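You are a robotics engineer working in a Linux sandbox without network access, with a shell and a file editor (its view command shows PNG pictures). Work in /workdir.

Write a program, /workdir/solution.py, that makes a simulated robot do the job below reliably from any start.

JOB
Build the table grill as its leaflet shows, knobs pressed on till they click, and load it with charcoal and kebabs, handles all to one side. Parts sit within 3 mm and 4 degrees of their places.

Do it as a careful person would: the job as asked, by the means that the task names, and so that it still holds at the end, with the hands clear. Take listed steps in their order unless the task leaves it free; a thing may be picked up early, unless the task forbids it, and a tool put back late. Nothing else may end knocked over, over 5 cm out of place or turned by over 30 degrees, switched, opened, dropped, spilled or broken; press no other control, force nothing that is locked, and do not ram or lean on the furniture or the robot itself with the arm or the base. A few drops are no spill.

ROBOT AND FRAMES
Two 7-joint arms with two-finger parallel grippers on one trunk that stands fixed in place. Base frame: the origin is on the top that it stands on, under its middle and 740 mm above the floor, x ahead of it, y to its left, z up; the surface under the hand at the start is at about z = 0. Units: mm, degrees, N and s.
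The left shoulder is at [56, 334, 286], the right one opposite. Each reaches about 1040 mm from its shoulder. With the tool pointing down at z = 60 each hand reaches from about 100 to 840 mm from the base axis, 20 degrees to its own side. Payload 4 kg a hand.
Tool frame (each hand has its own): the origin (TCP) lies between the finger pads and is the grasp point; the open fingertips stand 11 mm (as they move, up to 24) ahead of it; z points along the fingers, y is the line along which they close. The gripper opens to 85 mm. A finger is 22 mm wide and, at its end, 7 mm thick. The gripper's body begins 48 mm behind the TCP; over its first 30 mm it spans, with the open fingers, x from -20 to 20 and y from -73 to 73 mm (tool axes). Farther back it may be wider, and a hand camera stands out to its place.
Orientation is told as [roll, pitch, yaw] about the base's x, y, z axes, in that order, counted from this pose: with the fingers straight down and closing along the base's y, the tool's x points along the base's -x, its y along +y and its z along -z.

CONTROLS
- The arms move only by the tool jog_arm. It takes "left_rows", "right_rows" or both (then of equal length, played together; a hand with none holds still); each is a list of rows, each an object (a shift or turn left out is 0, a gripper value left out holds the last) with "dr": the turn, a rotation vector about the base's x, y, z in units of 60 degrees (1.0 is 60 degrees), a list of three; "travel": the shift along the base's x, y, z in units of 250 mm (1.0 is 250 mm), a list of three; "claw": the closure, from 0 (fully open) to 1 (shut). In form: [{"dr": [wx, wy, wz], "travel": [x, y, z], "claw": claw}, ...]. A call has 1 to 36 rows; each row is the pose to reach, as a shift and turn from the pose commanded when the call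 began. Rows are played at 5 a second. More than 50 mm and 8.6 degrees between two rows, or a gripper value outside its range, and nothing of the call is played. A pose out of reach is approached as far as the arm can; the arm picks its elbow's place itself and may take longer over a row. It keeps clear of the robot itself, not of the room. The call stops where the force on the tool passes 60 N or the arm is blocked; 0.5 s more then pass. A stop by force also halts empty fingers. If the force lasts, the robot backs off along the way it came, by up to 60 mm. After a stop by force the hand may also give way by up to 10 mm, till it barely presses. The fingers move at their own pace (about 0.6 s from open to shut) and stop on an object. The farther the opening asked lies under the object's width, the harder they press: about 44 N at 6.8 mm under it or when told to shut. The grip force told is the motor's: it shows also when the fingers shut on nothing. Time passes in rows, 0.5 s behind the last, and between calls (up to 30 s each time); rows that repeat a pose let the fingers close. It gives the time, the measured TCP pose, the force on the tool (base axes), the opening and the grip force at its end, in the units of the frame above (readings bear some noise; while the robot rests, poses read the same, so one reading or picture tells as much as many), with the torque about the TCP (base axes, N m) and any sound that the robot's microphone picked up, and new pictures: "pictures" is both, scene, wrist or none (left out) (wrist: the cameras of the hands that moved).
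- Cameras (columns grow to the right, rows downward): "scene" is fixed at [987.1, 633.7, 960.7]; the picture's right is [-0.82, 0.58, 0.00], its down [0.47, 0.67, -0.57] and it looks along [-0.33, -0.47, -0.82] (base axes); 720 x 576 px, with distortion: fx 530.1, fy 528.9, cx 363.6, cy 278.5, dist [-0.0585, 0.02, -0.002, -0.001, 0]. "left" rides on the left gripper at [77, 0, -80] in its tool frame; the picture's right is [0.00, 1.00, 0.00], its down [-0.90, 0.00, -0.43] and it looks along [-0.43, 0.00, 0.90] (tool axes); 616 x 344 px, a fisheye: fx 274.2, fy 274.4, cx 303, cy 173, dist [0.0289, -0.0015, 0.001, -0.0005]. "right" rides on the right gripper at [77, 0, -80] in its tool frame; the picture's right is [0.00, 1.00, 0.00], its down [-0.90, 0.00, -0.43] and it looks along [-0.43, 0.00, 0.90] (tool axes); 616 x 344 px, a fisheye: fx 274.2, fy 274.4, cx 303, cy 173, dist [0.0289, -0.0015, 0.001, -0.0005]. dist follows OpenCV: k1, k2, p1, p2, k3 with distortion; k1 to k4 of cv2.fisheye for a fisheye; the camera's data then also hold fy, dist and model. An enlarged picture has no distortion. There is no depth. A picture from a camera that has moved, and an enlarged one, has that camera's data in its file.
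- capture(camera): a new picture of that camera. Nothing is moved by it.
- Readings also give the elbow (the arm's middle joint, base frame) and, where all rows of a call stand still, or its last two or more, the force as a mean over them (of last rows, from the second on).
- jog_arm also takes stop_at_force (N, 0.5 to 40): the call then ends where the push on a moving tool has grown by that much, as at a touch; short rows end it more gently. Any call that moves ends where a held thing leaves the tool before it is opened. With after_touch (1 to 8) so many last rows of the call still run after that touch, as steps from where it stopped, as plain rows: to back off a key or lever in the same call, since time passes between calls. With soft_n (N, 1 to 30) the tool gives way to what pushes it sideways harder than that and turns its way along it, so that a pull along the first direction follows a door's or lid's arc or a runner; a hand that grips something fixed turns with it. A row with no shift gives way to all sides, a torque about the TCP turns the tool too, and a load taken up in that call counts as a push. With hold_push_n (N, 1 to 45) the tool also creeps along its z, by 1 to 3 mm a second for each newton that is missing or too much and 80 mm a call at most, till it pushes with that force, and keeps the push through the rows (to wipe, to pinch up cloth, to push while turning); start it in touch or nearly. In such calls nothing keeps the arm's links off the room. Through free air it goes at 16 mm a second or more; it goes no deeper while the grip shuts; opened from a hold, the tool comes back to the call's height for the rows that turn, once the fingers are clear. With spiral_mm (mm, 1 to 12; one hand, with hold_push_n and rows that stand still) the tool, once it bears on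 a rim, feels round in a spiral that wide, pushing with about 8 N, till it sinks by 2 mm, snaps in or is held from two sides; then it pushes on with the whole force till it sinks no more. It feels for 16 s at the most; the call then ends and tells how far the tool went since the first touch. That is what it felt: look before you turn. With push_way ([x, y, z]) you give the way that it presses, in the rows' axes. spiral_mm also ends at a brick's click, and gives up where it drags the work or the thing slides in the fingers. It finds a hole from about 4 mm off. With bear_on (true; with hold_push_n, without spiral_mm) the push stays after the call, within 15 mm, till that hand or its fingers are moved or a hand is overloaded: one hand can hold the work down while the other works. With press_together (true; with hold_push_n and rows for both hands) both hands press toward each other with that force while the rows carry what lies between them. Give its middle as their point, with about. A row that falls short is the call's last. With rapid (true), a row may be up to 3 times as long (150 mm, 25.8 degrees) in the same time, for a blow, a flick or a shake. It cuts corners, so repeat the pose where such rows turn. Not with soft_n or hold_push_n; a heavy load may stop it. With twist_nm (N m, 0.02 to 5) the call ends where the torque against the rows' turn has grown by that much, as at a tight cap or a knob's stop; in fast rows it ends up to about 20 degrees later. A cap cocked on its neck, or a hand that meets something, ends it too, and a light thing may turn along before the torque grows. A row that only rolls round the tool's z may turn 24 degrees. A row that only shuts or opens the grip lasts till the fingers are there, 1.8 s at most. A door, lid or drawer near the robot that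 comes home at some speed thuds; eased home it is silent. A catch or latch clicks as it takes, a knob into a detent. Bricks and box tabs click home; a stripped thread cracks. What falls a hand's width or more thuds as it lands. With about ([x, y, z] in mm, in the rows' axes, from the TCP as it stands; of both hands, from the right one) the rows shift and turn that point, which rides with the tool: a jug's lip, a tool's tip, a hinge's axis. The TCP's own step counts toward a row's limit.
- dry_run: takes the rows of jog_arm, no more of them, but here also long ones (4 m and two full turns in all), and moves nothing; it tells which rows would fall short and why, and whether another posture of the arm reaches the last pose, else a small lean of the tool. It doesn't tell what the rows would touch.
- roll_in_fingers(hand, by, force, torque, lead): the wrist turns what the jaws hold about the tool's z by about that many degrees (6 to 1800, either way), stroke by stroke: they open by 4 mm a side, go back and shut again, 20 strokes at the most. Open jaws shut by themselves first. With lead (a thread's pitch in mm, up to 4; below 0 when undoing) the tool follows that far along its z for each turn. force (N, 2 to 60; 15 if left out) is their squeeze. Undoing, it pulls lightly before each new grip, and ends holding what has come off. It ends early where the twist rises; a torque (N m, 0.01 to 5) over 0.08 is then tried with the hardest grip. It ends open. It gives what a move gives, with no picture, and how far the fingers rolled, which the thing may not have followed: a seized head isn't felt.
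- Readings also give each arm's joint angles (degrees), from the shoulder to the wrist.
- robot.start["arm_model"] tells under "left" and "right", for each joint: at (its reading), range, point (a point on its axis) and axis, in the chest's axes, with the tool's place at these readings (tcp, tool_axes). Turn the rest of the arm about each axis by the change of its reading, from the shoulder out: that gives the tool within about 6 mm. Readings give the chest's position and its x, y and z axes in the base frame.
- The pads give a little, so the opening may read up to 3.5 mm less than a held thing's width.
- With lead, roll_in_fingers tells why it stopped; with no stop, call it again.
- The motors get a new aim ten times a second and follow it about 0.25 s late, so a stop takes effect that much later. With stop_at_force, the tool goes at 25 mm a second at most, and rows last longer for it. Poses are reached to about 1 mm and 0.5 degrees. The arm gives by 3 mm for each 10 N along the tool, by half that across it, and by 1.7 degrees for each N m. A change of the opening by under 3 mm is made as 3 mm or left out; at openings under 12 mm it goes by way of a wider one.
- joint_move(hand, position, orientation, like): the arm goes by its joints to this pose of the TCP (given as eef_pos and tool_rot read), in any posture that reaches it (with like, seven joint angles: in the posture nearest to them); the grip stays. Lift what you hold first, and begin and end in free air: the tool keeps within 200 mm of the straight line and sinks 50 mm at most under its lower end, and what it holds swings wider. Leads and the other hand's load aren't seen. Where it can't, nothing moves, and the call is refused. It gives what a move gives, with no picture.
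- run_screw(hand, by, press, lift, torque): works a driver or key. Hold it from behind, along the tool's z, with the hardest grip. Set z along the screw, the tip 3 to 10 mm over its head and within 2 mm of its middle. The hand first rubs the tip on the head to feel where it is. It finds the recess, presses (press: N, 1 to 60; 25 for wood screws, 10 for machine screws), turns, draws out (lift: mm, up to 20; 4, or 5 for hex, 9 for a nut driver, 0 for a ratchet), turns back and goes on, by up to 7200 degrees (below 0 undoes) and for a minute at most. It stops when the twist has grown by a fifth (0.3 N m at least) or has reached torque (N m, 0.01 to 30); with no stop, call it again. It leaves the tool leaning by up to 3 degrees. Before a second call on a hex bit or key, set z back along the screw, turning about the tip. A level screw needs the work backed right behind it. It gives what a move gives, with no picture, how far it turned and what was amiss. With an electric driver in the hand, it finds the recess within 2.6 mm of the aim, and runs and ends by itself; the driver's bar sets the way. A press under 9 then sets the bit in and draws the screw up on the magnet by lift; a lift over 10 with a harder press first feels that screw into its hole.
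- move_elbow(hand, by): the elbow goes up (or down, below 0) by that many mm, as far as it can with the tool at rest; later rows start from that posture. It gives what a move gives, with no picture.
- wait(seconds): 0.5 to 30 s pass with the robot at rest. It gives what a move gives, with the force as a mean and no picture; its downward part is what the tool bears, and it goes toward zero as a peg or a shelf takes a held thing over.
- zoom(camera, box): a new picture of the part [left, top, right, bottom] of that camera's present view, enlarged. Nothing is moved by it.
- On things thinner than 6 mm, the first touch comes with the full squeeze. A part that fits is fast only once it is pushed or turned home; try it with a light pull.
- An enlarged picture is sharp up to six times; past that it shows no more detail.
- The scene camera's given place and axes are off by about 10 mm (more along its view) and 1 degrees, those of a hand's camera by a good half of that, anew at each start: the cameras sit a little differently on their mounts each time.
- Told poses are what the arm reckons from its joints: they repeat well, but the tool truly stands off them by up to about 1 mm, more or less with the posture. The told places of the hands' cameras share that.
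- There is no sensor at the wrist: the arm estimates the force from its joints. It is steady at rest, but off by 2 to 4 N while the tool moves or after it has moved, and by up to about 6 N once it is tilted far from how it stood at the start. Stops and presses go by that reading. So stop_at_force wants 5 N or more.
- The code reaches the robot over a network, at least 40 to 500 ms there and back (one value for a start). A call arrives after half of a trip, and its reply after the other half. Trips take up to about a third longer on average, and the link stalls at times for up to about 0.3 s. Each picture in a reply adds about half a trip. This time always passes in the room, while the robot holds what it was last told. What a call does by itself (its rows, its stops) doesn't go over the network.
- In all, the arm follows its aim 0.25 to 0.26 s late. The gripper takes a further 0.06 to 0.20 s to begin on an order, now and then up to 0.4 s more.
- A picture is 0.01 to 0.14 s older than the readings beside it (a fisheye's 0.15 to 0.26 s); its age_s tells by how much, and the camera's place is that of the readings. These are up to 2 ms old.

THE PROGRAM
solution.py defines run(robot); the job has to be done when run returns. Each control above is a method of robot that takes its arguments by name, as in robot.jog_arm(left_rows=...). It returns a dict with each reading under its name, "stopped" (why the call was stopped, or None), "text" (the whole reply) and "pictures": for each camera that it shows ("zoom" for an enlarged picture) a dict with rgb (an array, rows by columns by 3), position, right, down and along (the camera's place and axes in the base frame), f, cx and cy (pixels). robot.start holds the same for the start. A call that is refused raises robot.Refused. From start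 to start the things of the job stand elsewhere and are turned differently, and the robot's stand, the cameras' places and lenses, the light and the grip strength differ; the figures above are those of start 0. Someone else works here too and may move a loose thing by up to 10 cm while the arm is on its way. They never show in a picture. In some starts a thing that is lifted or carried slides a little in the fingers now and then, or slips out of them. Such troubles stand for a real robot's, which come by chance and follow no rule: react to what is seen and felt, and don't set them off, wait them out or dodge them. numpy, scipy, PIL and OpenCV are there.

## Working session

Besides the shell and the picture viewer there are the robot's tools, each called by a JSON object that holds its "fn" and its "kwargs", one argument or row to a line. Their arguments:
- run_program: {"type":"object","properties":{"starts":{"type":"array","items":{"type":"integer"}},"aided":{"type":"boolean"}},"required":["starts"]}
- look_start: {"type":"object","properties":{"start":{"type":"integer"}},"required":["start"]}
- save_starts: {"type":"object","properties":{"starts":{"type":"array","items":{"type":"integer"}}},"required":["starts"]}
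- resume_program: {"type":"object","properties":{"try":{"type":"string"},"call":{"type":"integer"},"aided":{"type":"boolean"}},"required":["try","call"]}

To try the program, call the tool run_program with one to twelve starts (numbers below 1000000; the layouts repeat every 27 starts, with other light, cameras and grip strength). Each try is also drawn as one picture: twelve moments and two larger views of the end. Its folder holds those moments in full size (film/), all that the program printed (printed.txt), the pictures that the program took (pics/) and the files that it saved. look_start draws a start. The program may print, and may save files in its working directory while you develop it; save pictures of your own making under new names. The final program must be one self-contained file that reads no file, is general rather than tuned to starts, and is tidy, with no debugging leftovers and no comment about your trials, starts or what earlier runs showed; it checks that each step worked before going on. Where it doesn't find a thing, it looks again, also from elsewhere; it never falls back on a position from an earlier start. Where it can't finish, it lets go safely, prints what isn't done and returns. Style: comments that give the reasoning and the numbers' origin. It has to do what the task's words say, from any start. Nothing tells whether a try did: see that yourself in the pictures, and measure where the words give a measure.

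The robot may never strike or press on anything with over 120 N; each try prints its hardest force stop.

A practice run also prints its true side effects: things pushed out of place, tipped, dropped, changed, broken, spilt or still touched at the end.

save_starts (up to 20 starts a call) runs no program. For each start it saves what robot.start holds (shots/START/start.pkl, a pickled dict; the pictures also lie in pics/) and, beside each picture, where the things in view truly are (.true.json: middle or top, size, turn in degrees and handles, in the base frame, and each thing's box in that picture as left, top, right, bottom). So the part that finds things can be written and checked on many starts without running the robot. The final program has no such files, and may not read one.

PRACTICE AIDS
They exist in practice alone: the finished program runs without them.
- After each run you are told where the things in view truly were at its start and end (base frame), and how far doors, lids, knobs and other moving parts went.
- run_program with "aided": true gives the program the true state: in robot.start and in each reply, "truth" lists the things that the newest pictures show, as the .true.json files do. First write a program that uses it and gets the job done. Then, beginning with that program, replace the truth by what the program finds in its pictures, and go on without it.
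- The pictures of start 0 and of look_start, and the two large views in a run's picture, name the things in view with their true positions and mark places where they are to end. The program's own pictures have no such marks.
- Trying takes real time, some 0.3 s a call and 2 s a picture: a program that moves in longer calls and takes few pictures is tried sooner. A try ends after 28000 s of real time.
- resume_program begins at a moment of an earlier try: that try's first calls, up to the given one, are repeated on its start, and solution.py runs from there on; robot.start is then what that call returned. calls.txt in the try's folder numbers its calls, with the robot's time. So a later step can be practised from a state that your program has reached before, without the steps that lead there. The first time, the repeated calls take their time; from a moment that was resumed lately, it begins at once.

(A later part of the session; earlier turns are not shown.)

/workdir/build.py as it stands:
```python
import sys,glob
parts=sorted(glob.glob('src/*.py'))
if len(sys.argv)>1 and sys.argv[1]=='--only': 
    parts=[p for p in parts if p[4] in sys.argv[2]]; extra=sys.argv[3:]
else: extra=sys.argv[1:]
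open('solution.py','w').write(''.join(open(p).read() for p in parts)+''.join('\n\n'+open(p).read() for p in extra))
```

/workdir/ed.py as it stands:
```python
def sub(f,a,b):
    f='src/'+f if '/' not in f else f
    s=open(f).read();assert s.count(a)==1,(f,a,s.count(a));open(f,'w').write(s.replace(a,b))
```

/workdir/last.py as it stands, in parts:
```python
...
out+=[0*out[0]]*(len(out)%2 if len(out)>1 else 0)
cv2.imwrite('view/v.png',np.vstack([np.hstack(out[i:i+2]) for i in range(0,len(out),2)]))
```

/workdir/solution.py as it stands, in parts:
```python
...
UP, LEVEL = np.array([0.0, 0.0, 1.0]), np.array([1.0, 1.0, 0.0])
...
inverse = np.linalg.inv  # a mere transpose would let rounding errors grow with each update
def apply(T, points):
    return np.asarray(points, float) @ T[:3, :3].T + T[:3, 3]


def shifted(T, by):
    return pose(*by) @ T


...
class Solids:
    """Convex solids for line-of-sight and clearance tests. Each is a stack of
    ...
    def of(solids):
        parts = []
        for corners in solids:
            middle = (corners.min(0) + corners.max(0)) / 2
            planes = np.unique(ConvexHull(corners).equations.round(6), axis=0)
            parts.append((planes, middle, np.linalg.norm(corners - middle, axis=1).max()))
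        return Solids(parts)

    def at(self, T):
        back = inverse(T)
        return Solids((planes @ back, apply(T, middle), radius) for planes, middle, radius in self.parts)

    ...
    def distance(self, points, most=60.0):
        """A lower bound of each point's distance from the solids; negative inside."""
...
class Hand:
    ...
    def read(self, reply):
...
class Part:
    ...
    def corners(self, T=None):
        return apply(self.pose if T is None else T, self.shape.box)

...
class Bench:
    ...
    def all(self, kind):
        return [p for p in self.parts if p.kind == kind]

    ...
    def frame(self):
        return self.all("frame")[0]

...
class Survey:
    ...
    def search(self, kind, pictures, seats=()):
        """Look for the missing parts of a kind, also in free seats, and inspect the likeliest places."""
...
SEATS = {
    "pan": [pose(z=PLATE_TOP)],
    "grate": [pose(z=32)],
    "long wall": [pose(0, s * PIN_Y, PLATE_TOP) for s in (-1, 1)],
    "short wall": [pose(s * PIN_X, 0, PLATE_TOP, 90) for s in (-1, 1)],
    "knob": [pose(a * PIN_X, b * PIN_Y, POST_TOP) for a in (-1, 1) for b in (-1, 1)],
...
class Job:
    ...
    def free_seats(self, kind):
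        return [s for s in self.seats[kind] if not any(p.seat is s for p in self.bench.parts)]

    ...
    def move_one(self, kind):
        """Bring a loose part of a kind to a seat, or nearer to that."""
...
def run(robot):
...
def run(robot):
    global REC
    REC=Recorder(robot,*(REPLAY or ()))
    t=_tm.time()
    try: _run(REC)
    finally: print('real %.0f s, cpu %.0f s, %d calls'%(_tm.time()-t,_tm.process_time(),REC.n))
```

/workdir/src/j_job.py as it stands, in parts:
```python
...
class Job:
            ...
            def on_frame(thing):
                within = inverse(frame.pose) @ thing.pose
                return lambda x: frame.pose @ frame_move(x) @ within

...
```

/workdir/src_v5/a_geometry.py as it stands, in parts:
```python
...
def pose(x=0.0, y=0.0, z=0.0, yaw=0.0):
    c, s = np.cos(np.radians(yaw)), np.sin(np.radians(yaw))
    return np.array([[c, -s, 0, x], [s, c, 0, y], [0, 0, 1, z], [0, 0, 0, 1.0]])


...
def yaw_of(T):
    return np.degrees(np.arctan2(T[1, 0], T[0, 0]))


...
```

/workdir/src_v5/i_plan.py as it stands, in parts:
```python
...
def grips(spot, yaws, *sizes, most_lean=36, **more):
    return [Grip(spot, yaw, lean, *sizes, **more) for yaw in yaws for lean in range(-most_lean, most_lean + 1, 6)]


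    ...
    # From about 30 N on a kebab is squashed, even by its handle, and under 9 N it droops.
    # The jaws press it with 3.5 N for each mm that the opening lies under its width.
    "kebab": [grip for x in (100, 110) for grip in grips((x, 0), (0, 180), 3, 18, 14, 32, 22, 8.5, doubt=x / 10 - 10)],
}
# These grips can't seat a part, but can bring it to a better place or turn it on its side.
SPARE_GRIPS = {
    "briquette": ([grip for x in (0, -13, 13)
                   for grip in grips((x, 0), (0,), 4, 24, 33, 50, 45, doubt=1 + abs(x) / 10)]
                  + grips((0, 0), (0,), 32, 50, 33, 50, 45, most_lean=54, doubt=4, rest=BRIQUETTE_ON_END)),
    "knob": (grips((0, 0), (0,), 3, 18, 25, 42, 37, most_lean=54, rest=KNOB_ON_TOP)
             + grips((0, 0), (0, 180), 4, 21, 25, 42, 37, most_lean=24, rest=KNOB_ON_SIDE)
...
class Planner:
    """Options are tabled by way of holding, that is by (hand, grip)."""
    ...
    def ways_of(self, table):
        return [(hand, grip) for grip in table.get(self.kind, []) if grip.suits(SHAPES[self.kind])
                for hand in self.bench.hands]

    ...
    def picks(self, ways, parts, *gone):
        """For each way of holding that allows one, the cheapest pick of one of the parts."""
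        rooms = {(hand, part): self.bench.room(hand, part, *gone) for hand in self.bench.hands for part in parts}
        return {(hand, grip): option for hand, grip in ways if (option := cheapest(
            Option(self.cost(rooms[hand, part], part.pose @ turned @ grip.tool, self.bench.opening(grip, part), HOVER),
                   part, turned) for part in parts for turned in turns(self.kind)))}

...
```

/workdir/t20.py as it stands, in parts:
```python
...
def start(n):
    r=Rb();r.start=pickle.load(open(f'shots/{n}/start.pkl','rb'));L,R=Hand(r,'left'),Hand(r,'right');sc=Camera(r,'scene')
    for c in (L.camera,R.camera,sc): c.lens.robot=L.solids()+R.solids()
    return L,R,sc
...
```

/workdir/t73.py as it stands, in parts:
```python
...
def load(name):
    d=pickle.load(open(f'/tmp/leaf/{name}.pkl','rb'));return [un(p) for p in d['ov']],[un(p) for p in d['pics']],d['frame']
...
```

```bash
cd /workdir; cat > t84.py <<'E'
import pickle,cv2,sys,numpy as np,subprocess,types,glob,re,time
subprocess.run(['python','build.py']);src=open('solution.py').read();exec(src)
with open('runs/043_start108/trace.pkl','rb') as h: st=pickle.load(h)[2]
st['pictures']={k:{**p,'rgb':cv2.imdecode(p['rgb'],1)} for k,p in st['pictures'].items()}
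rob=types.SimpleNamespace(start=st,Refused=Exception)
lay={}
for f in sorted(glob.glob('runs/*/layout.pkl')):
    L=pickle.load(open(f,'rb'))
    if len(L['parts'])==21 and len(L['holders'])==2: lay[int(re.search(r'start(\d+)',f)[1])%27]=L
kind=sys.argv[1];N=int(sys.argv[2]);maxgap=float(sys.argv[3]);rng=np.random.default_rng(int(sys.argv[4]) if len(sys.argv)>4 else 0)
def gap(a,others):
    A=Solids.of([a.corners()]);pa=apply(a.pose,a.shape.points)
    return min([min(Solids.of([o.corners()]).distance(pa).min(),A.distance(apply(o.pose,o.shape.points)).min()) if o.kind not in('kebab',) or a.kind!='kebab' else o.shape.at(o.pose).distance(pa).min() for o in others if np.linalg.norm(o.middle-a.middle)<450]+[99])
fails=0
for n in range(N):
    li=list(lay)[n%len(lay)];L=lay[li]
    j=Job(rob);b=j.bench
    b.parts=[Part(k,T) for k,T in L['parts']];b.holders=[Part(k,T) for k,T in L['holders']]
    feet=np.vstack([p.corners() for p in b.parts+b.holders if p.kind!='leaflet'])*LEVEL
    b.table=Solids.of([np.r_[feet-500*UP,feet+500*UP]]);F=b.frame.pose
    for k in SEATS:
        if k==kind: break
        for p,s in zip(b.all(k),SEATS[k]): p.pose,p.seat=F@s,s
    log=[]
    def pick(hand,grip,part): j.cur=part;log.append('o%d'%grip.opening)
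    def seat(hand,s,place): j.cur.pose,j.cur.seat=F@place,s
    def set_down(hand,place): j.cur.pose=place;log[-1]+='T'
    j.pick,j.seat,j.set_down=pick,seat,set_down
    t0=time.time()
    for _ in range(rng.integers(len(SEATS[kind]))):
        j.move_one(kind)
    loose=[p for p in b.all(kind) if p.seat is None]
    for _ in range(400):
        me=loose[rng.integers(len(loose))];T0=me.pose;a=rng.uniform(0,2*np.pi);d=rng.uniform(30,100)*np.array([np.cos(a),np.sin(a),0])
        me.pose=shifted(T0,d)
        others=[p for p in b.parts if p is not me and p.seat is None]+[h for h in b.holders if not(h.kind=='tray' and kind=='kebab')]
        g=gap(me,others)
        ontray=kind!='kebab' or np.abs(apply(inverse(b.holders[1].pose),apply(me.pose,[(-50,0,0),(50,0,0)])))[:,:2].max()<105
        if 2<g<maxgap and ontray and me.corners()[:,1].min()>-420: break
        me.pose=T0
    else: continue
    near=min(others,key=lambda o:gap(me,[o])).kind
    log.append('|');ok=True
    try:
        for _ in range(12):
            if not j.free_seats(kind): break
            j.move_one(kind)
        else: ok=False
    except Trouble as e: ok=False
    fails+=not ok
    print(n,'layout',li,'gap %.1f'%g,near,d[:2].round(),'ok  ' if ok else 'FAIL',*log,'%.0fs'%(time.time()-t0),flush=True)
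print('fails',fails)
E
(timeout 280 python t84.py kebab 40 20 > /tmp/k0.txt 2>&1 &) ; sleep 3; timeout 280 python t84.py briquette 40 15 > /tmp/b0.txt 2>&1; sleep 2; cat /tmp/k0.txt /tmp/b0.txt
```

```text
2 layout 3 gap 2.6 kebab [16. 87.] FAIL o32 | o32 2s
4 layout 5 gap 2.9 kebab [ 25. -24.] FAIL | o32 o32 2s
7 layout 9 gap 16.7 frame [-24. -22.] ok   o32 o32 o32 | o32 3s
8 layout 11 gap 12.7 kebab [ 52. -20.] ok   | o32 o32 o32 o32 2s
11 layout 14 gap 14.6 kebab [49. 15.] ok   | o32 o32 o32 o32 2s
12 layout 15 gap 7.7 kebab [40. 79.] ok   o32 | o32 o32 o32 2s
16 layout 8 gap 11.0 kebab [ 27. -16.] FAIL o32 | o32 2s
18 layout 19 gap 10.8 kebab [ 34. -22.] ok   | o32 o32 o32 o32 2s
19 layout 20 gap 4.8 kebab [ 16. -86.] FAIL o32 | o32 4s
21 layout 22 gap 19.2 kebab [40. 11.] ok   o32 | o32 o32 o32 2s
24 layout 25 gap 16.9 kebab [-27. -18.] ok   | o32 o32 o32 o32 2s
27 layout 1 gap 14.3 kebab [-25. -18.] ok   o32 | o32 o32 o32 2s
29 layout 3 gap 15.9 kebab [56. 25.] ok   | o32 o32 o32 o32 2s
30 layout 4 gap 7.6 kebab [34. 23.] ok   | o32 o32 o32 o32 2s
31 layout 5 gap 13.1 kebab [ 34. -11.] ok   | o32 o32 o32 o32 2s
33 layout 7 gap 12.1 kebab [ -6. -92.] ok   o32 | o32 o32 o32 3s
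34 layout 9 gap 14.9 frame [-21. -24.] ok   o32 o32 o32 | o32 3s
35 layout 11 gap 18.6 kebab [51. 68.] ok   o32 | o32 o32 o32 3s
38 layout 14 gap 10.6 kebab [23. 20.] FAIL | o32 o32 2s
fails 5
1 layout 2 gap 12.5 frame [-23.  70.] ok   o72 o72 o72 | o72 o50T o72 53s
2 layout 3 gap 13.1 briquette [ 51. -46.] ok   o72 o72 o72 | o72 o72 18s
3 layout 4 gap 14.6 frame [-20. -75.] ok   o72 o72 o72 o72 | o50T o72 43s
4 layout 5 gap 13.4 briquette [26. 51.] ok   o72 o72 o72 | o72 o72 21s
5 layout 6 gap 9.1 frame [-13.  78.] ok   o72 o72 | o72 o72 o50T o72 54s
6 layout 7 gap 14.7 frame [ -3. -67.] ok   o72 o72 o72 o72 | o50T o72 46s
7 layout 9 gap 11.6 tray [-31.  28.] ok   o72 o72 o72 o72 | o72 19s
```

```bash
cd /workdir; PYTHONPATH=. python - <<'E'
from ed import sub
sub('i_plan.py','''    # The jaws press it with 3.5 N for each mm that the opening lies under its width.
    "kebab": [grip for x in (100, 110) for grip in grips((x, 0), (0, 180), 3, 18, 14, 32, 22, 8.5, doubt=x / 10 - 10)],
''','''    # The jaws press it with 3.5 N for each mm that the opening lies under its width. Close beside
    # another, it needs a smaller opening; closer still, only the thin fingertips fit between the handles.
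    "kebab": [grip for x in (100, 110) for low, opening, doubt in ((3, 32, 0), (3, 20, 2), (12.5, 20, 4))
              for grip in grips((x, 0), (0, 180), low, 18, 14, opening, 22, 8.5, doubt=doubt + x / 10 - 10)],
''')
E
sed -i "s/log.append('o%d'%grip.opening)/log.append('o%d\/%.0f'%(grip.opening,grip.doubt))/" t84.py
(timeout 250 python t84.py kebab 90 12 > /tmp/k0.txt 2>&1 &) ; sleep 3; (timeout 80 python t84.py pan 54 20;timeout 80 python t84.py grate 54 20; timeout 90 python t84.py knob 54 12)  > /tmp/b0.txt 2>&1; sleep 2; cat /tmp/k0.txt /tmp/b0.txt
```

```text
2 layout 3 gap 2.6 kebab [16. 87.] ok   o32/0 | o32/0 o20/2 o32/0 6s
4 layout 5 gap 2.9 kebab [ 25. -24.] ok   | o32/0 o32/0 o20/4 o32/0 6s
9 layout 12 gap 6.0 kebab [66. 26.] ok   o32/0 | o32/0 o32/0 o32/0 8s
12 layout 15 gap 5.5 kebab [51. 25.] ok   o32/0 | o32/0 o32/0 o32/0 8s
15 layout 18 gap 5.2 kebab [12. 81.] ok   o32/0 | o32/0 o20/2 o32/0 8s
16 layout 8 gap 2.0 kebab [-27.  82.] ok   | o32/0 o20/4 o20/4 o32/0 5s
18 layout 19 gap 6.9 kebab [43. 23.] ok   | o32/0 o32/0 o32/1 o32/0 7s
19 layout 20 gap 3.1 kebab [-19. -82.] ok   | o32/0 o20/4 o20/4 o32/0 9s
20 layout 21 gap 6.3 kebab [  6. -81.] ok   o32/0 | o32/0 o20/2 o32/0 7s
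21 layout 22 gap 4.8 kebab [-25. -82.] ok   o32/0 | o32/0 o20/2 o32/0 6s
23 layout 24 gap 7.4 kebab [ 27. -26.] ok   o32/0 | o32/0 o32/0 o32/0 8s
24 layout 25 gap 7.8 kebab [ 28. -21.] ok   | o32/0 o32/0 o20/2 o32/0 6s
25 layout 26 gap 9.1 kebab [-22. -21.] ok   | o32/0 o32/0 o20/2 o32/0 8s
27 layout 1 gap 2.2 kebab [22. 30.] ok   | o32/0 o32/0 o20/4 o32/0 6s
0 layout 1 gap 16.8 briquette [30.  8.] ok   | o22/0 1s
1 layout 2 gap 3.5 rack [-36. -66.] ok   | o22/0 1s
2 layout 3 gap 16.1 rack [-51.  -8.] ok   | o22/3 0s
3 layout 4 gap 3.9 briquette [76. 44.] FAIL | 1s
4 layout 5 gap 13.0 briquette [-21.  35.] ok   | o22/0 1s
5 layout 6 gap 15.4 briquette [59. 38.] ok   | o22/0 1s
6 layout 7 gap 13.3 knob [-7. 67.] ok   | o22/0 1s
7 layout 9 gap 10.3 rack [ -6. -31.] ok   | o22/0 0s
8 layout 11 gap 2.1 briquette [-34.  50.] ok   | o22/0 1s
9 layout 12 gap 5.9 briquette [36. 35.] ok   | o22/0 1s
10 layout 13 gap 8.2 rack [-59. -35.] ok   | o22/0 1s
11 layout 14 gap 14.1 briquette [55.  3.] ok   | o22/3 0s
12 layout 15 gap 3.0 rack [-44.  41.] ok   | o22/0 1s
13 layout 16 gap 11.6 rack [-48. -84.] ok   | o22/0 1s
14 layout 17 gap 16.5 rack [ -9. -41.] ok   | o22/0 1s
15 layout 18 gap 3.9 knob [-65. -27.] ok   | o22/0 2s
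16 layout 8 gap 17.8 knob [84.  3.] ok   | o22/0 1s
17 layout 10 gap 2.4 knob [28. 82.] ok   | o22/0 1s
18 layout 19 gap 10.0 rack [-39.  36.] ok   | o22/3 0s
19 layout 20 gap 3.8 briquette [ 26. -25.] ok   | o22/0 1s
20 layout 21 gap 18.6 rack [-38.  45.] ok   | o22/0 1s
21 layout 22 gap 15.6 rack [-37. -10.] ok   | o22/0 0s
22 layout 23 gap 14.2 briquette [-25.  17.] ok   | o22/0 1s
23 layout 24 gap 17.8 rack [ -7. -49.] ok   | o22/3 0s
24 layout 25 gap 7.6 briquette [33. 84.] ok   | o22/0 1s
25 layout 26 gap 9.7 briquette [48. 79.] ok   | o22/0 0s
26 layout 0 gap 14.4 rack [-27. -23.] ok   | o22/0 1s
27 layout 1 gap 3.9 frame [-78.  61.] ok   | o22/0 2s
28 layout 2 gap 4.9 knob [34. 39.] ok   | o22/0 1s
29 layout 3 gap 11.6 briquette [-47.   7.] ok   | o22/3 0s
30 layout 4 gap 13.7 briquette [47. 27.] FAIL | 2s
31 layout 5 gap 12.0 briquette [-49.  40.] ok   | o22/0 1s
32 layout 6 gap 9.4 briquette [57. 47.] ok   | o22/0 1s
33 layout 7 gap 6.7 rack [-15. -41.] ok   | o22/0 0s
34 layout 9 gap 16.4 briquette [-2. 41.] ok   | o22/0 1s
35 layout 11 gap 6.3 briquette [24. 71.] ok   | o22/0 1s
36 layout 12 gap 5.1 briquette [14. 36.] ok   | o22/0 1s
37 layout 13 gap 5.8 knob [ 7. 35.] ok   | o22/0 1s
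38 layout 14 gap 9.9 rack [-41. -14.] ok   | o22/0 0s
39 layout 15 gap 11.4 rack [-50. -59.] ok   | o22/0 1s
40 layout 16 gap 3.1 rack [-51. -50.] ok   | o22/0 1s
41 layout 17 gap 4.6 rack [-28.  43.] ok   | o22/0 1s
42 layout 18 gap 6.7 knob [-91. -40.] ok   | o22/0 1s
43 layout 8 gap 16.3 knob [64.  5.] ok   | o22/0 1s
44 layout 10 gap 19.8 rack [-43.  -0.] ok   | o22/0 1s
45 layout 19 gap 10.3 rack [-40. -35.] FAIL | 2s
46 layout 20 gap 4.6 briquette [-16.  43.] ok   | o22/0 1s
47 layout 21 gap 8.5 briquette [20. 35.] ok   | o22/0 1s
48 layout 22 gap 11.7 rack [-41.  -9.] ok   | o22/3 0s
49 layout 23 gap 9.6 briquette [-45.  45.] ok   | o22/0 1s
50 layout 24 gap 10.4 briquette [61. 36.] FAIL | 2s
51 layout 25 gap 14.9 rack [-13. -50.] ok   | o22/0 0s
52 layout 26 gap 19.1 briquette [58. 51.] ok   | o22/0 0s
53 layout 0 gap 14.9 briquette [44. 41.] ok   | o22/0 1s
fails 4
0 layout 1 gap 19.4 tray [30.  8.] ok   | o22/0 2s
1 layout 2 gap 2.1 leaflet [-92. -26.] ok   | o22/0 2s
2 layout 3 gap 17.9 frame [ 44. -51.] ok   | o22/0 1s
3 layout 4 gap 7.8 tray [38.  7.] ok   | o22/0 2s
4 layout 5 gap 19.2 leaflet [-51.  -8.] ok   | o22/0 2s
5 layout 6 gap 18.4 tray [76. 44.] ok   | o22/0 2s
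6 layout 7 gap 2.7 tray [59. 38.] ok   | o22/0 1s
7 layout 9 gap 17.0 tray [30. 91.] ok   | o22/0 2s
8 layout 11 gap 7.5 leaflet [-46.   6.] ok   | o22/0 2s
9 layout 12 gap 11.0 knob [  3. -66.] ok   | o22/0 1s
10 layout 13 gap 10.0 frame [ 19. -29.] ok   | o22/0 2s
11 layout 14 gap 3.9 tray [ 35. -30.] ok   | o22/0 2s
12 layout 15 gap 14.4 leaflet [-78.  52.] ok   | o22/0 2s
13 layout 16 gap 7.1 tray [ 23. -26.] ok   | o22/0 2s
14 layout 17 gap 6.1 leaflet [ 48. -45.] ok   | o22/0 1s
15 layout 18 gap 12.1 tray [ 30. -36.] ok   | o22/0 1s
16 layout 8 gap 19.1 frame [ -9. -41.] ok   | o22/0 2s
17 layout 10 gap 10.6 leaflet [-20. -39.] ok   | o22/0 1s
18 layout 19 gap 13.0 frame [34. -8.] ok   | o22/0 2s
19 layout 20 gap 6.4 tray [75. 31.] ok   | o22/0 1s
20 layout 21 gap 15.0 leaflet [ 28. -67.] ok   | o22/0 1s
21 layout 22 gap 13.8 leaflet [ 26. -25.] ok   | o22/0 1s
22 layout 23 gap 18.9 tray [51. 61.] ok   | o22/0 1s
23 layout 24 gap 13.4 tray [ 33. -50.] ok   | o22/0 2s
24 layout 25 gap 6.2 frame [ 54. -33.] ok   | o22/0 2s
25 layout 26 gap 7.7 frame [-35. -80.] ok   | o22/0 2s
26 layout 0 gap 6.5 tray [ 56. -43.] ok   | o22/0 2s
27 layout 1 gap 6.8 frame [ -7. -49.] ok   | o22/0 2s
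28 layout 2 gap 4.8 leaflet [-59. -25.] ok   | o22/0 2s
29 layout 3 gap 18.2 frame [-18. -50.] ok   | o22/0 1s
30 layout 4 gap 16.0 tray [35. 69.] ok   | o22/0 2s
31 layout 5 gap 4.4 leaflet [ 17. -67.] ok   | o22/0 2s
32 layout 6 gap 14.2 tray [80.  6.] ok   | o22/0 2s
33 layout 7 gap 8.2 leaflet [-16. -74.] ok   | o22/0 1s
34 layout 9 gap 13.2 frame [-27. -23.] ok   | o22/0 2s
35 layout 11 gap 6.2 leaflet [-47.   7.] ok   | o22/0 2s
36 layout 12 gap 19.5 tray [37. -6.] ok   | o22/0 1s
37 layout 13 gap 11.1 leaflet [-50. -63.] ok   | o22/0 2s
38 layout 14 gap 16.8 frame [ 19. -38.] ok   | o22/0 2s
39 layout 15 gap 6.0 tray [70. -9.] ok   | o22/0 2s
40 layout 16 gap 11.8 tray [ 16. -91.] ok   | o22/0 2s
41 layout 17 gap 7.8 leaflet [-37. -40.] ok   | o22/0 1s
42 layout 18 gap 19.3 leaflet [-60. -31.] ok   | o22/0 1s
43 layout 8 gap 14.2 frame [-24. -67.] ok   | o22/0 2s
44 layout 10 gap 7.3 leaflet [-15. -41.] ok   | o22/0 1s
45 layout 19 gap 12.3 frame [ 76. -14.] ok   | o22/0 2s
46 layout 20 gap 3.4 leaflet [-21. -87.] ok   | o22/0 1s
47 layout 21 gap 11.4 leaflet [ 18. -70.] ok   | o22/0 1s
48 layout 22 gap 15.5 leaflet [-53. -20.] ok   | o22/0 1s
49 layout 23 gap 3.5 leaflet [-51. -50.] ok   | o22/0 1s
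0 layout 1 gap 3.4 briquette [86.  9.] ok   o42/0 o42/0 o42/0 | o42/0 20s
1 layout 2 gap 6.9 frame [ 44. -51.] ok   o42/0 o42/0 | o42/0 o42/0 22s
2 layout 3 gap 3.3 frame [-28.  15.] ok   | o42/0 o42/0 o42/0 o42/0 24s
3 layout 4 gap 8.5 leaflet [-43. -38.] ok   o42/0 | o42/0 o42/0 o42/0 20s
```

```bash
cd /workdir; grep -n '"kebab": \[grip' -A2 src/i_plan.py; cat /tmp/k0.txt | tail -5
```

```text
76:    "kebab": [grip for x in (100, 110) for low, opening, doubt in ((3, 32, 0), (3, 20, 2), (12.5, 20, 4))
77-              for grip in grips((x, 0), (0, 180), low, 18, 14, opening, 22, 8.5, doubt=doubt + x / 10 - 10)],
78-}
21 layout 22 gap 4.8 kebab [-25. -82.] ok   o32/0 | o32/0 o20/2 o32/0 6s
23 layout 24 gap 7.4 kebab [ 27. -26.] ok   o32/0 | o32/0 o32/0 o32/0 8s
24 layout 25 gap 7.8 kebab [ 28. -21.] ok   | o32/0 o32/0 o20/2 o32/0 6s
25 layout 26 gap 9.1 kebab [-22. -21.] ok   | o32/0 o32/0 o20/2 o32/0 8s
27 layout 1 gap 2.2 kebab [22. 30.] ok   | o32/0 o32/0 o20/4 o32/0 6s
```

```bash
cd /workdir; cat > t85.py <<'E'
exec(open('t84.py').read().split("kind=sys.argv")[0])
import matplotlib; matplotlib.use('Agg')
import matplotlib.pyplot as plt
from scipy.spatial import ConvexHull
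cases=[(4,(76,44)),(4,(47,27)),(19,(-40,-35)),(24,(61,36))]
fig,ax=plt.subplots(2,2,figsize=(12,12))
for (li,d),a in zip(cases,ax.flat):
    L=lay[li];j=Job(rob);b=j.bench
    b.parts=[Part(k,T) for k,T in L['parts']];b.holders=[Part(k,T) for k,T in L['holders']]
    feet=np.vstack([p.corners() for p in b.parts+b.holders if p.kind!='leaflet'])*LEVEL
    b.table=Solids.of([np.r_[feet-500*UP,feet+500*UP]])
    me=b.all('pan')[0];me.pose=shifted(me.pose,(*d,0))
    P=Planner(b,'pan');pk=P.picks(P.ways,[me]);pl=P.on_frame(P.ways,SEATS['pan'][0],[me])
    print(li,me.pose[:2,3].round(),round(yaw_of(me.pose)),'picks',len(pk),'places',len(pl))
    for p in b.parts+b.holders:
        c=p.corners()[:,:2];h=ConvexHull(c).vertices;a.fill(-c[h,1],c[h,0],fill=False,ec='r' if p is me else 'k')
    a.set_aspect('equal')
plt.tight_layout();plt.savefig('view/v.png',dpi=70)
E
python t85.py
```

```text
Traceback (most recent call last):
  File "/workdir/t85.py", line 2, in <module>
    import matplotlib; matplotlib.use('Agg')
    ^^^^^^^^^^^^^^^^^
ModuleNotFoundError: No module named 'matplotlib'
```

```bash
cd /workdir; cat > t85.py <<'E'
exec(open('t84.py').read().split("kind=sys.argv")[0])
from scipy.spatial import ConvexHull
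cases=[(4,(76,44)),(4,(47,27)),(19,(-40,-35)),(24,(61,36))]
ims=[]
for (li,d) in cases:
    L=lay[li];j=Job(rob);b=j.bench
    b.parts=[Part(k,T) for k,T in L['parts']];b.holders=[Part(k,T) for k,T in L['holders']]
    feet=np.vstack([p.corners() for p in b.parts+b.holders if p.kind!='leaflet'])*LEVEL
    b.table=Solids.of([np.r_[feet-500*UP,feet+500*UP]])
    me=b.all('pan')[0];me.pose=shifted(me.pose,(*d,0))
    P=Planner(b,'pan');pk=P.picks(P.ways,[me]);pl=P.on_frame(P.ways,SEATS['pan'][0],[me])
    print(li,me.pose[:2,3].round(),round(yaw_of(me.pose)),'picks',len(pk),'places',len(pl))
    im=np.full((450,600,3),255,np.uint8)
    for p in b.parts+b.holders:
        c=p.corners()[:,:2];h=ConvexHull(c).vertices;cv2.polylines(im,[np.c_[330-c[h,1]*.55,520-c[h,0]*.55].astype(np.int32)],True,(0,0,255) if p is me else (0,0,0))
    ims.append(im)
cv2.imwrite('view/v.png',np.vstack([np.hstack(ims[:2]),np.hstack(ims[2:])]))
E
python t85.py
```

```text
4 [ 836. -149.] 98 picks 0 places 104
4 [ 807. -166.] 98 picks 2 places 104
19 [ 742. -274.] 89 picks 0 places 104
24 [ 830. -177.] 92 picks 0 places 104
```

View /workdir/view/v.png

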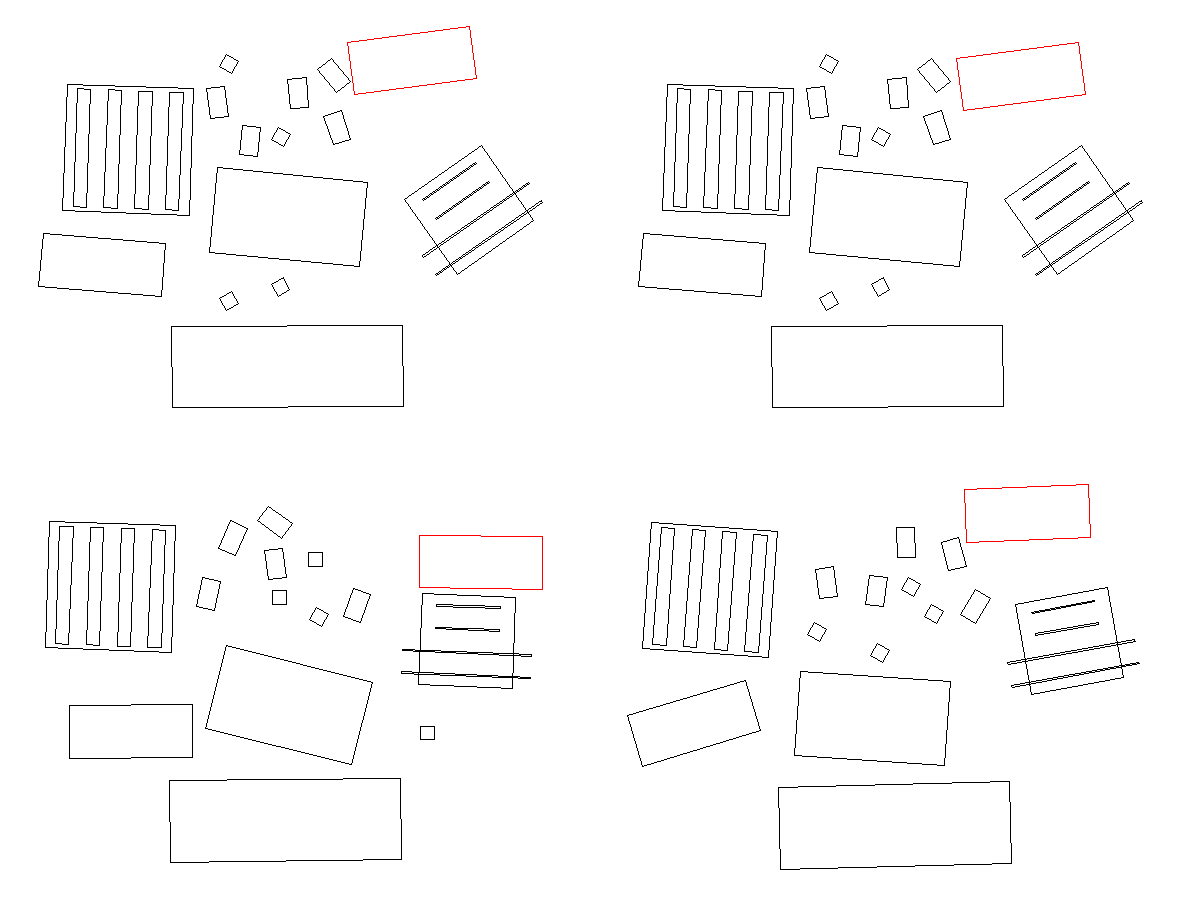

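```bash
cd /workdir; grep -h -A8 "PICK pan\|PICK grate" runs/046_start12[23]/dev.log | grep "in hand" | cut -c1-120 | head; (timeout 200 python t84.py pan 162 999 1 > /tmp/k0.txt 2>&1 &) ; sleep 3; (timeout 100 python t84.py grate 54 999 1; timeout 100 python t84.py kebab 27 999 1)  > /tmp/b0.txt 2>&1; sleep 2; grep -c ok /tmp/k0.txt /tmp/b0.txt;  grep FAIL /tmp/k0.txt /tmp/b0.txt
```

```text
 62    measure in hand [0.1 -0.5 0.4 0.6 -0.3 0.1] F [] frame [-0.3 -0.1 -0.2 -0.1] 0.90/100 0.84/240 1.00/117 0.88/584 
 60    measure in hand [-0.1 -0.4 0.2 0.8 0.0 -0.0] F [] frame [-0.7 0.6 -0.2 0.0] 0.97/98 0.88/238 1.00/137 0.92/616 
/tmp/k0.txt:143
/tmp/b0.txt:65
/tmp/k0.txt:11 layout 14 gap 4.9 briquette [65. 16.] FAIL | 2s
/tmp/k0.txt:34 layout 9 gap 60.0 frame [ 83. -15.] FAIL | 1s
/tmp/k0.txt:45 layout 19 gap 60.0 long wall [ 42. -59.] FAIL | 2s
/tmp/k0.txt:50 layout 24 gap 60.0 long wall [ 82. -24.] FAIL | 2s
/tmp/k0.txt:60 layout 7 gap 60.0 frame [85. 17.] FAIL | 2s
/tmp/k0.txt:62 layout 11 gap 60.0 long wall [89. 39.] FAIL | 1s
/tmp/k0.txt:65 layout 14 gap 27.0 briquette [ 61. -13.] FAIL | 1s
/tmp/k0.txt:75 layout 22 gap 60.0 long wall [ 68. -35.] FAIL | 1s
/tmp/k0.txt:80 layout 0 gap 60.0 long wall [81. -4.] FAIL | 1s
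/tmp/k0.txt:99 layout 19 gap 60.0 long wall [ 86. -37.] FAIL | 2s
/tmp/k0.txt:104 layout 24 gap 5.1 briquette [75. 47.] FAIL | 2s
/tmp/k0.txt:109 layout 2 gap 12.0 knob [54. 38.] FAIL | 2s
/tmp/k0.txt:132 layout 25 gap 60.0 long wall [ 84. -51.] FAIL | 1s
/tmp/k0.txt:134 layout 0 gap 60.0 long wall [ 93. -16.] FAIL | 1s
/tmp/k0.txt:137 layout 3 gap 53.7 briquette [ 78. -36.] FAIL | 1s
/tmp/k0.txt:141 layout 7 gap 60.0 frame [82. 34.] FAIL | 1s
/tmp/k0.txt:142 layout 9 gap 60.0 frame [ 87. -16.] FAIL | 1s
/tmp/k0.txt:159 layout 25 gap 60.0 frame [81. 20.] FAIL | 1s
/tmp/k0.txt:161 layout 0 gap 60.0 long wall [ 86. -13.] FAIL | 2s
```

```bash
cd /workdir; PYTHONPATH=. python - <<'E'
from ed import sub
sub('i_plan.py','''SPARE_GRIPS = {
''','''SPARE_GRIPS = {
    # The long rims of a pan that lies far out and crosswise are beyond an upright tool's reach.
    "pan": grips((111.2, 0), (90, 270), 3, 20, 1.6, 22, 14, doubt=2),
''')
E
(timeout 280 python t84.py pan 162 999 1 > /tmp/k0.txt 2>&1 &) ; sleep 3; timeout 280 python t84.py pan 54 20 > /tmp/b0.txt 2>&1; sleep 60; grep -c ok /tmp/k0.txt /tmp/b0.txt;  grep "FAIL\|T " /tmp/k0.txt /tmp/b0.txt; ls dev; cat dev/trace.py; cat resume.sh
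```

```text
/tmp/k0.txt:110
/tmp/b0.txt:54
/tmp/k0.txt:11 layout 14 gap 4.9 briquette [65. 16.] ok   | o22/2T o22/3 2s
/tmp/k0.txt:34 layout 9 gap 60.0 frame [ 83. -15.] ok   | o22/2T o22/0 4s
/tmp/k0.txt:45 layout 19 gap 60.0 long wall [ 42. -59.] ok   | o22/2T o22/0 3s
/tmp/k0.txt:50 layout 24 gap 60.0 long wall [ 82. -24.] ok   | o22/2T o22/0 3s
/tmp/k0.txt:60 layout 7 gap 60.0 frame [85. 17.] ok   | o22/2T o22/0 4s
/tmp/k0.txt:62 layout 11 gap 60.0 long wall [89. 39.] FAIL | 2s
/tmp/k0.txt:65 layout 14 gap 27.0 briquette [ 61. -13.] ok   | o22/2T o22/3 3s
/tmp/k0.txt:75 layout 22 gap 60.0 long wall [ 68. -35.] ok   | o22/2T o22/3 3s
/tmp/k0.txt:80 layout 0 gap 60.0 long wall [81. -4.] ok   | o22/2T o22/0 3s
/tmp/k0.txt:99 layout 19 gap 60.0 long wall [ 86. -37.] ok   | o22/2T o22/0 3s
/tmp/k0.txt:104 layout 24 gap 5.1 briquette [75. 47.] ok   | o22/2T o22/0 3s
/tmp/k0.txt:109 layout 2 gap 12.0 knob [54. 38.] ok   | o22/2T o22/0 4s
/tmp/b0.txt:3 layout 4 gap 3.9 briquette [76. 44.] ok   | o22/2T o22/3 3s
/tmp/b0.txt:30 layout 4 gap 13.7 briquette [47. 27.] ok   | o22/2T o22/0 3s
/tmp/b0.txt:45 layout 19 gap 10.3 rack [-40. -35.] ok   | o22/2T o22/0 3s
/tmp/b0.txt:50 layout 24 gap 10.4 briquette [61. 36.] ok   | o22/2T o22/0 3s
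droop.py
fault.py
layout13.pkl
layout15.pkl
layout19.pkl
layout22.pkl
layout23.pkl
layout24.pkl
layout26.pkl
layout3.pkl
layout7.pkl
layout8.pkl
log.py
offset.py
stand.py
trace.py
x1.py
x2.py
x3.py
x4.py
x5.py
xl.py
# ---- development only: records every call; can replay an earlier record first ----
import pickle as _pk, time as _tm, os as _os
np.set_printoptions(precision=2,suppress=True,linewidth=170)
def _pack(r):
    r=dict(r)
    if 'pictures' in r: r['pictures']={k:{**p,'rgb':cv2.imencode('.png',np.ascontiguousarray(p['rgb']),[cv2.IMWRITE_PNG_COMPRESSION,1])[1]} for k,p in r['pictures'].items()}
    return r
def _unpack(r):
    r=dict(r)
    if 'pictures' in r: r['pictures']={k:{**p,'rgb':cv2.imdecode(p['rgb'],1)} for k,p in r['pictures'].items()}
    return r
def _records(f):
    out=[]
    with open(f,'rb') as h:
        while True:
            try: out.append(_pk.load(h))
            except Exception: return out
class EndOfRecord(BaseException): pass
class Recorder:
    def __init__(s,robot,old=None,upto=0,write=True):
        s.robot=robot;s.n=0;s.old=_records(old)[:upto+1] if old else []
        s.Refused=robot.Refused if robot else type('Refused',(Exception,),{})
        s.f=open('trace.pkl','wb') if write else None
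        s.start=_unpack(s.old[0][2]) if s.old else robot.start
        s.last=s.start;s._put('start',{},s.start)
    def _put(s,name,kw,r):
        if s.f: _pk.dump((name,kw,_pack(r)),s.f);s.f.flush()
    def __getattr__(s,name):
        def call(**kw):
            s.n+=1
            if s.n<len(s.old):
                if s.old[s.n][0]!=name: raise EndOfRecord(f'call {s.n}: {name} but recorded {s.old[s.n][0]}')
                kw,r=s.old[s.n][1],_unpack(s.old[s.n][2])
            elif s.robot is None: raise EndOfRecord(f'call {s.n}: {name} {str(kw)[:200]}')
            else: r=getattr(s.robot,name)(**kw)
            s._put(name,kw,r);s.last=r
            if '_truth' in globals(): _truth(r)
            return r
        return call
REPLAY=None
_run=run
def run(robot):
    global REC
    REC=Recorder(robot,*(REPLAY or ()))
    t=_tm.time()
    try: _run(REC)
    finally: print('real %.0f s, cpu %.0f s, %d calls'%(_tm.time()-t,_tm.process_time(),REC.n))
#!/bin/bash
# resume.sh RUN CALL : build a solution that replays the recorded calls, then goes on live
python build.py dev/log.py dev/trace.py && sed -i "s#^REPLAY=None#REPLAY=('/workdir/runs/$1/trace.pkl',$2)#" solution.py
```

```bash
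cd /workdir; sed -n '/^35[0-9]/p' runs/046_start121/dev.log | cut -c1-150; sed -n '350,358p' runs/046_start121/calls.txt | cut -c1-150; cat > dev/spare.py <<'E'
# ---- development only: forces the spare grips ----
_direct=Planner.direct
def _d(s,parts,seats):
    if s.kind=='pan' and not _S.get('spared'):
        _S['spared']=1;_picks=s.picks;first=[1]
        def picks(ways,*a):
            if first: first.pop();ways=s.ways_of(SPARE_GRIPS)
            return _picks(ways,*a)
        s.picks=picks
        return [None]
    return _direct(s,parts,seats)
Planner.direct=_d
_ji=Job.__init__
def _init(j,r): _ji(j,r);j.steps=['pan']
Job.__init__=_init
E
python build.py dev/log.py dev/spare.py dev/trace.py
```

```text
350       ~ seekh kebab [563.0 9.0 147.0 96.0 1.0]
351       ~ seekh kebab [562.0 9.0 99.0 96.0 1.0]
351    play l [9.0]   err [0.3 -0.2 0.5] F [0.4 -1.0 0.6] M [0.3 0.1 4.2] gap 13.3 G 21
355    measure SEATED [1.0 0.7 0.9 -0.1 0.2 0.0] TRUE [1.5 -0.9 0.0] (meas [0.7 -1.1 0.8]) tilt 0 frame [-0.7 -0.1 0.1 0.0] 0.96/133 0.94/80 1.00/24 0
355 TROUBLE in advance no hand can bring a kebab to its place 0.96/133 0.94/80 1.00/24 0.98/173 0.88/292 1.00/86 0.97/94 1.00/34 1.00/15 0.88
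350 798.0 s jog_arm
351 804.0 s jog_arm
352 805.2 s jog_arm
353 806.3 s jog_arm
354 806.4 s zoom
355 806.5 s zoom
356 809.0 s jog_arm
357 809.9 s jog_arm
358 814.6 s jog_arm
```

{"fn": "run_program", "kwargs": {
  "starts": [4,19],
  "aided": true
}}

```text
start 4: the program ran to its end; ended at 198 s after 82 calls; force stops 0; side effects: none; picture: runs/047_start4/film.png
truly, at the start (base frame, mm): black grill frame middle [551.0, 76.0, 60.0], turned 84.0 degrees; steel ash pan middle [760.0, -193.0, 10.0], turned 97.0 degrees; iron coal grate middle [464.0, 415.0, 13.0], turned 85.0 degrees; long grill wall middle [547.0, -265.0, 55.0], turned 125.0 degrees; short grill wall middle [616.0, -218.0, 55.0], turned 125.0 degrees; long grill wall middle [513.0, -289.0, 55.0], turned 125.0 degrees; short grill wall middle [582.0, -242.0, 55.0], turned 125.0 degrees; charcoal briquette middle [808.0, -8.0, 14.0], turned 130.0 degrees; charcoal briquette middle [713.0, -13.0, 14.0], turned -72.0 degrees; charcoal briquette middle [776.0, 57.0, 14.0], turned 95.0 degrees; charcoal briquette middle [690.0, 145.0, 14.0], turned 84.0 degrees; charcoal briquette middle [759.0, 204.0, 14.0], turned 97.0 degrees; seekh kebab middle [671.0, 283.0, 16.0], turned 88.0 degrees; seekh kebab middle [673.0, 339.0, 16.0], turned 88.0 degrees; seekh kebab middle [675.0, 395.0, 16.0], turned 88.0 degrees; seekh kebab middle [677.0, 451.0, 16.0], turned 88.0 degrees
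truly, at the end (base frame, mm): black grill frame middle [551.0, 76.0, 60.0], turned 84.0 degrees; steel ash pan middle [551.0, 76.0, 28.0], turned 84.0 degrees; iron coal grate middle [464.0, 415.0, 13.0], turned 85.0 degrees; long grill wall middle [547.0, -265.0, 55.0], turned 125.0 degrees; short grill wall middle [616.0, -218.0, 55.0], turned 125.0 degrees; long grill wall middle [513.0, -289.0, 55.0], turned 125.0 degrees; short grill wall middle [582.0, -242.0, 55.0], turned 125.0 degrees; charcoal briquette middle [808.0, -8.0, 14.0], turned 130.0 degrees; charcoal briquette middle [713.0, -13.0, 14.0], turned -72.0 degrees; charcoal briquette middle [776.0, 57.0, 14.0], turned 95.0 degrees; charcoal briquette middle [690.0, 145.0, 14.0], turned 84.0 degrees; charcoal briquette middle [759.0, 204.0, 14.0], turned 97.0 degrees; seekh kebab middle [671.0, 283.0, 16.0], turned 88.0 degrees; seekh kebab middle [673.0, 339.0, 16.0], turned 88.0 degrees; seekh kebab middle [675.0, 395.0, 16.0], turned 88.0 degrees; seekh kebab middle [677.0, 451.0, 16.0], turned 88.0 degrees
The grill is built and loaded.
real 238 s, cpu 39 s, 82 calls

start 19: the program ran to its end; ended at 287 s after 117 calls; force stops 0; side effects: none; picture: runs/047_start19/film.png
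truly, at the start (base frame, mm): black grill frame middle [481.0, 75.0, 60.0], turned -104.0 degrees; steel ash pan middle [782.0, -240.0, 10.0], turned 89.0 degrees; iron coal grate middle [433.0, 362.0, 13.0], turned 91.0 degrees; long grill wall middle [578.0, -249.0, 55.0], turned 88.0 degrees; short grill wall middle [662.0, -252.0, 55.0], turned 88.0 degrees; long grill wall middle [536.0, -247.0, 55.0], turned 88.0 degrees; short grill wall middle [620.0, -250.0, 55.0], turned 88.0 degrees; charcoal briquette middle [663.0, -49.0, 14.0], turned 70.0 degrees; charcoal briquette middle [814.0, 100.0, 14.0], turned -36.0 degrees; charcoal briquette middle [738.0, 99.0, 14.0], turned -83.0 degrees; charcoal briquette middle [684.0, 221.0, 14.0], turned 79.0 degrees; charcoal briquette middle [786.0, 177.0, 14.0], turned 67.0 degrees; seekh kebab middle [693.0, 316.0, 16.0], turned 88.0 degrees; seekh kebab middle [695.0, 372.0, 16.0], turned 88.0 degrees; seekh kebab middle [697.0, 428.0, 16.0], turned 88.0 degrees; seekh kebab middle [699.0, 484.0, 16.0], turned 88.0 degrees
truly, at the end (base frame, mm): black grill frame middle [481.0, 75.0, 60.0], turned -104.0 degrees; steel ash pan middle [481.0, 75.0, 28.0], turned 76.0 degrees; iron coal grate middle [433.0, 362.0, 13.0], turned 91.0 degrees; long grill wall middle [577.0, -249.0, 55.0], turned 88.0 degrees; short grill wall middle [661.0, -252.0, 55.0], turned 88.0 degrees; long grill wall middle [535.0, -247.0, 55.0], turned 88.0 degrees; short grill wall middle [619.0, -250.0, 55.0], turned 88.0 degrees; charcoal briquette middle [663.0, -49.0, 14.0], turned 70.0 degrees; charcoal briquette middle [814.0, 100.0, 14.0], turned -36.0 degrees; charcoal briquette middle [738.0, 99.0, 14.0], turned -83.0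 degrees; charcoal briquette middle [684.0, 221.0, 14.0], turned 79.0 degrees; charcoal briquette middle [786.0, 177.0, 14.0], turned 67.0 degrees; seekh kebab middle [693.0, 316.0, 16.0], turned 88.0 degrees; seekh kebab middle [695.0, 372.0, 16.0], turned 88.0 degrees; seekh kebab middle [697.0, 428.0, 16.0], turned 88.0 degrees; seekh kebab middle [699.0, 484.0, 16.0], turned 88.0 degrees
Trouble: the right arm was stopped in row 5 (right hand): the held thing left the tool
The grill is built and loaded.
real 351 s, cpu 57 s, 117 calls
```

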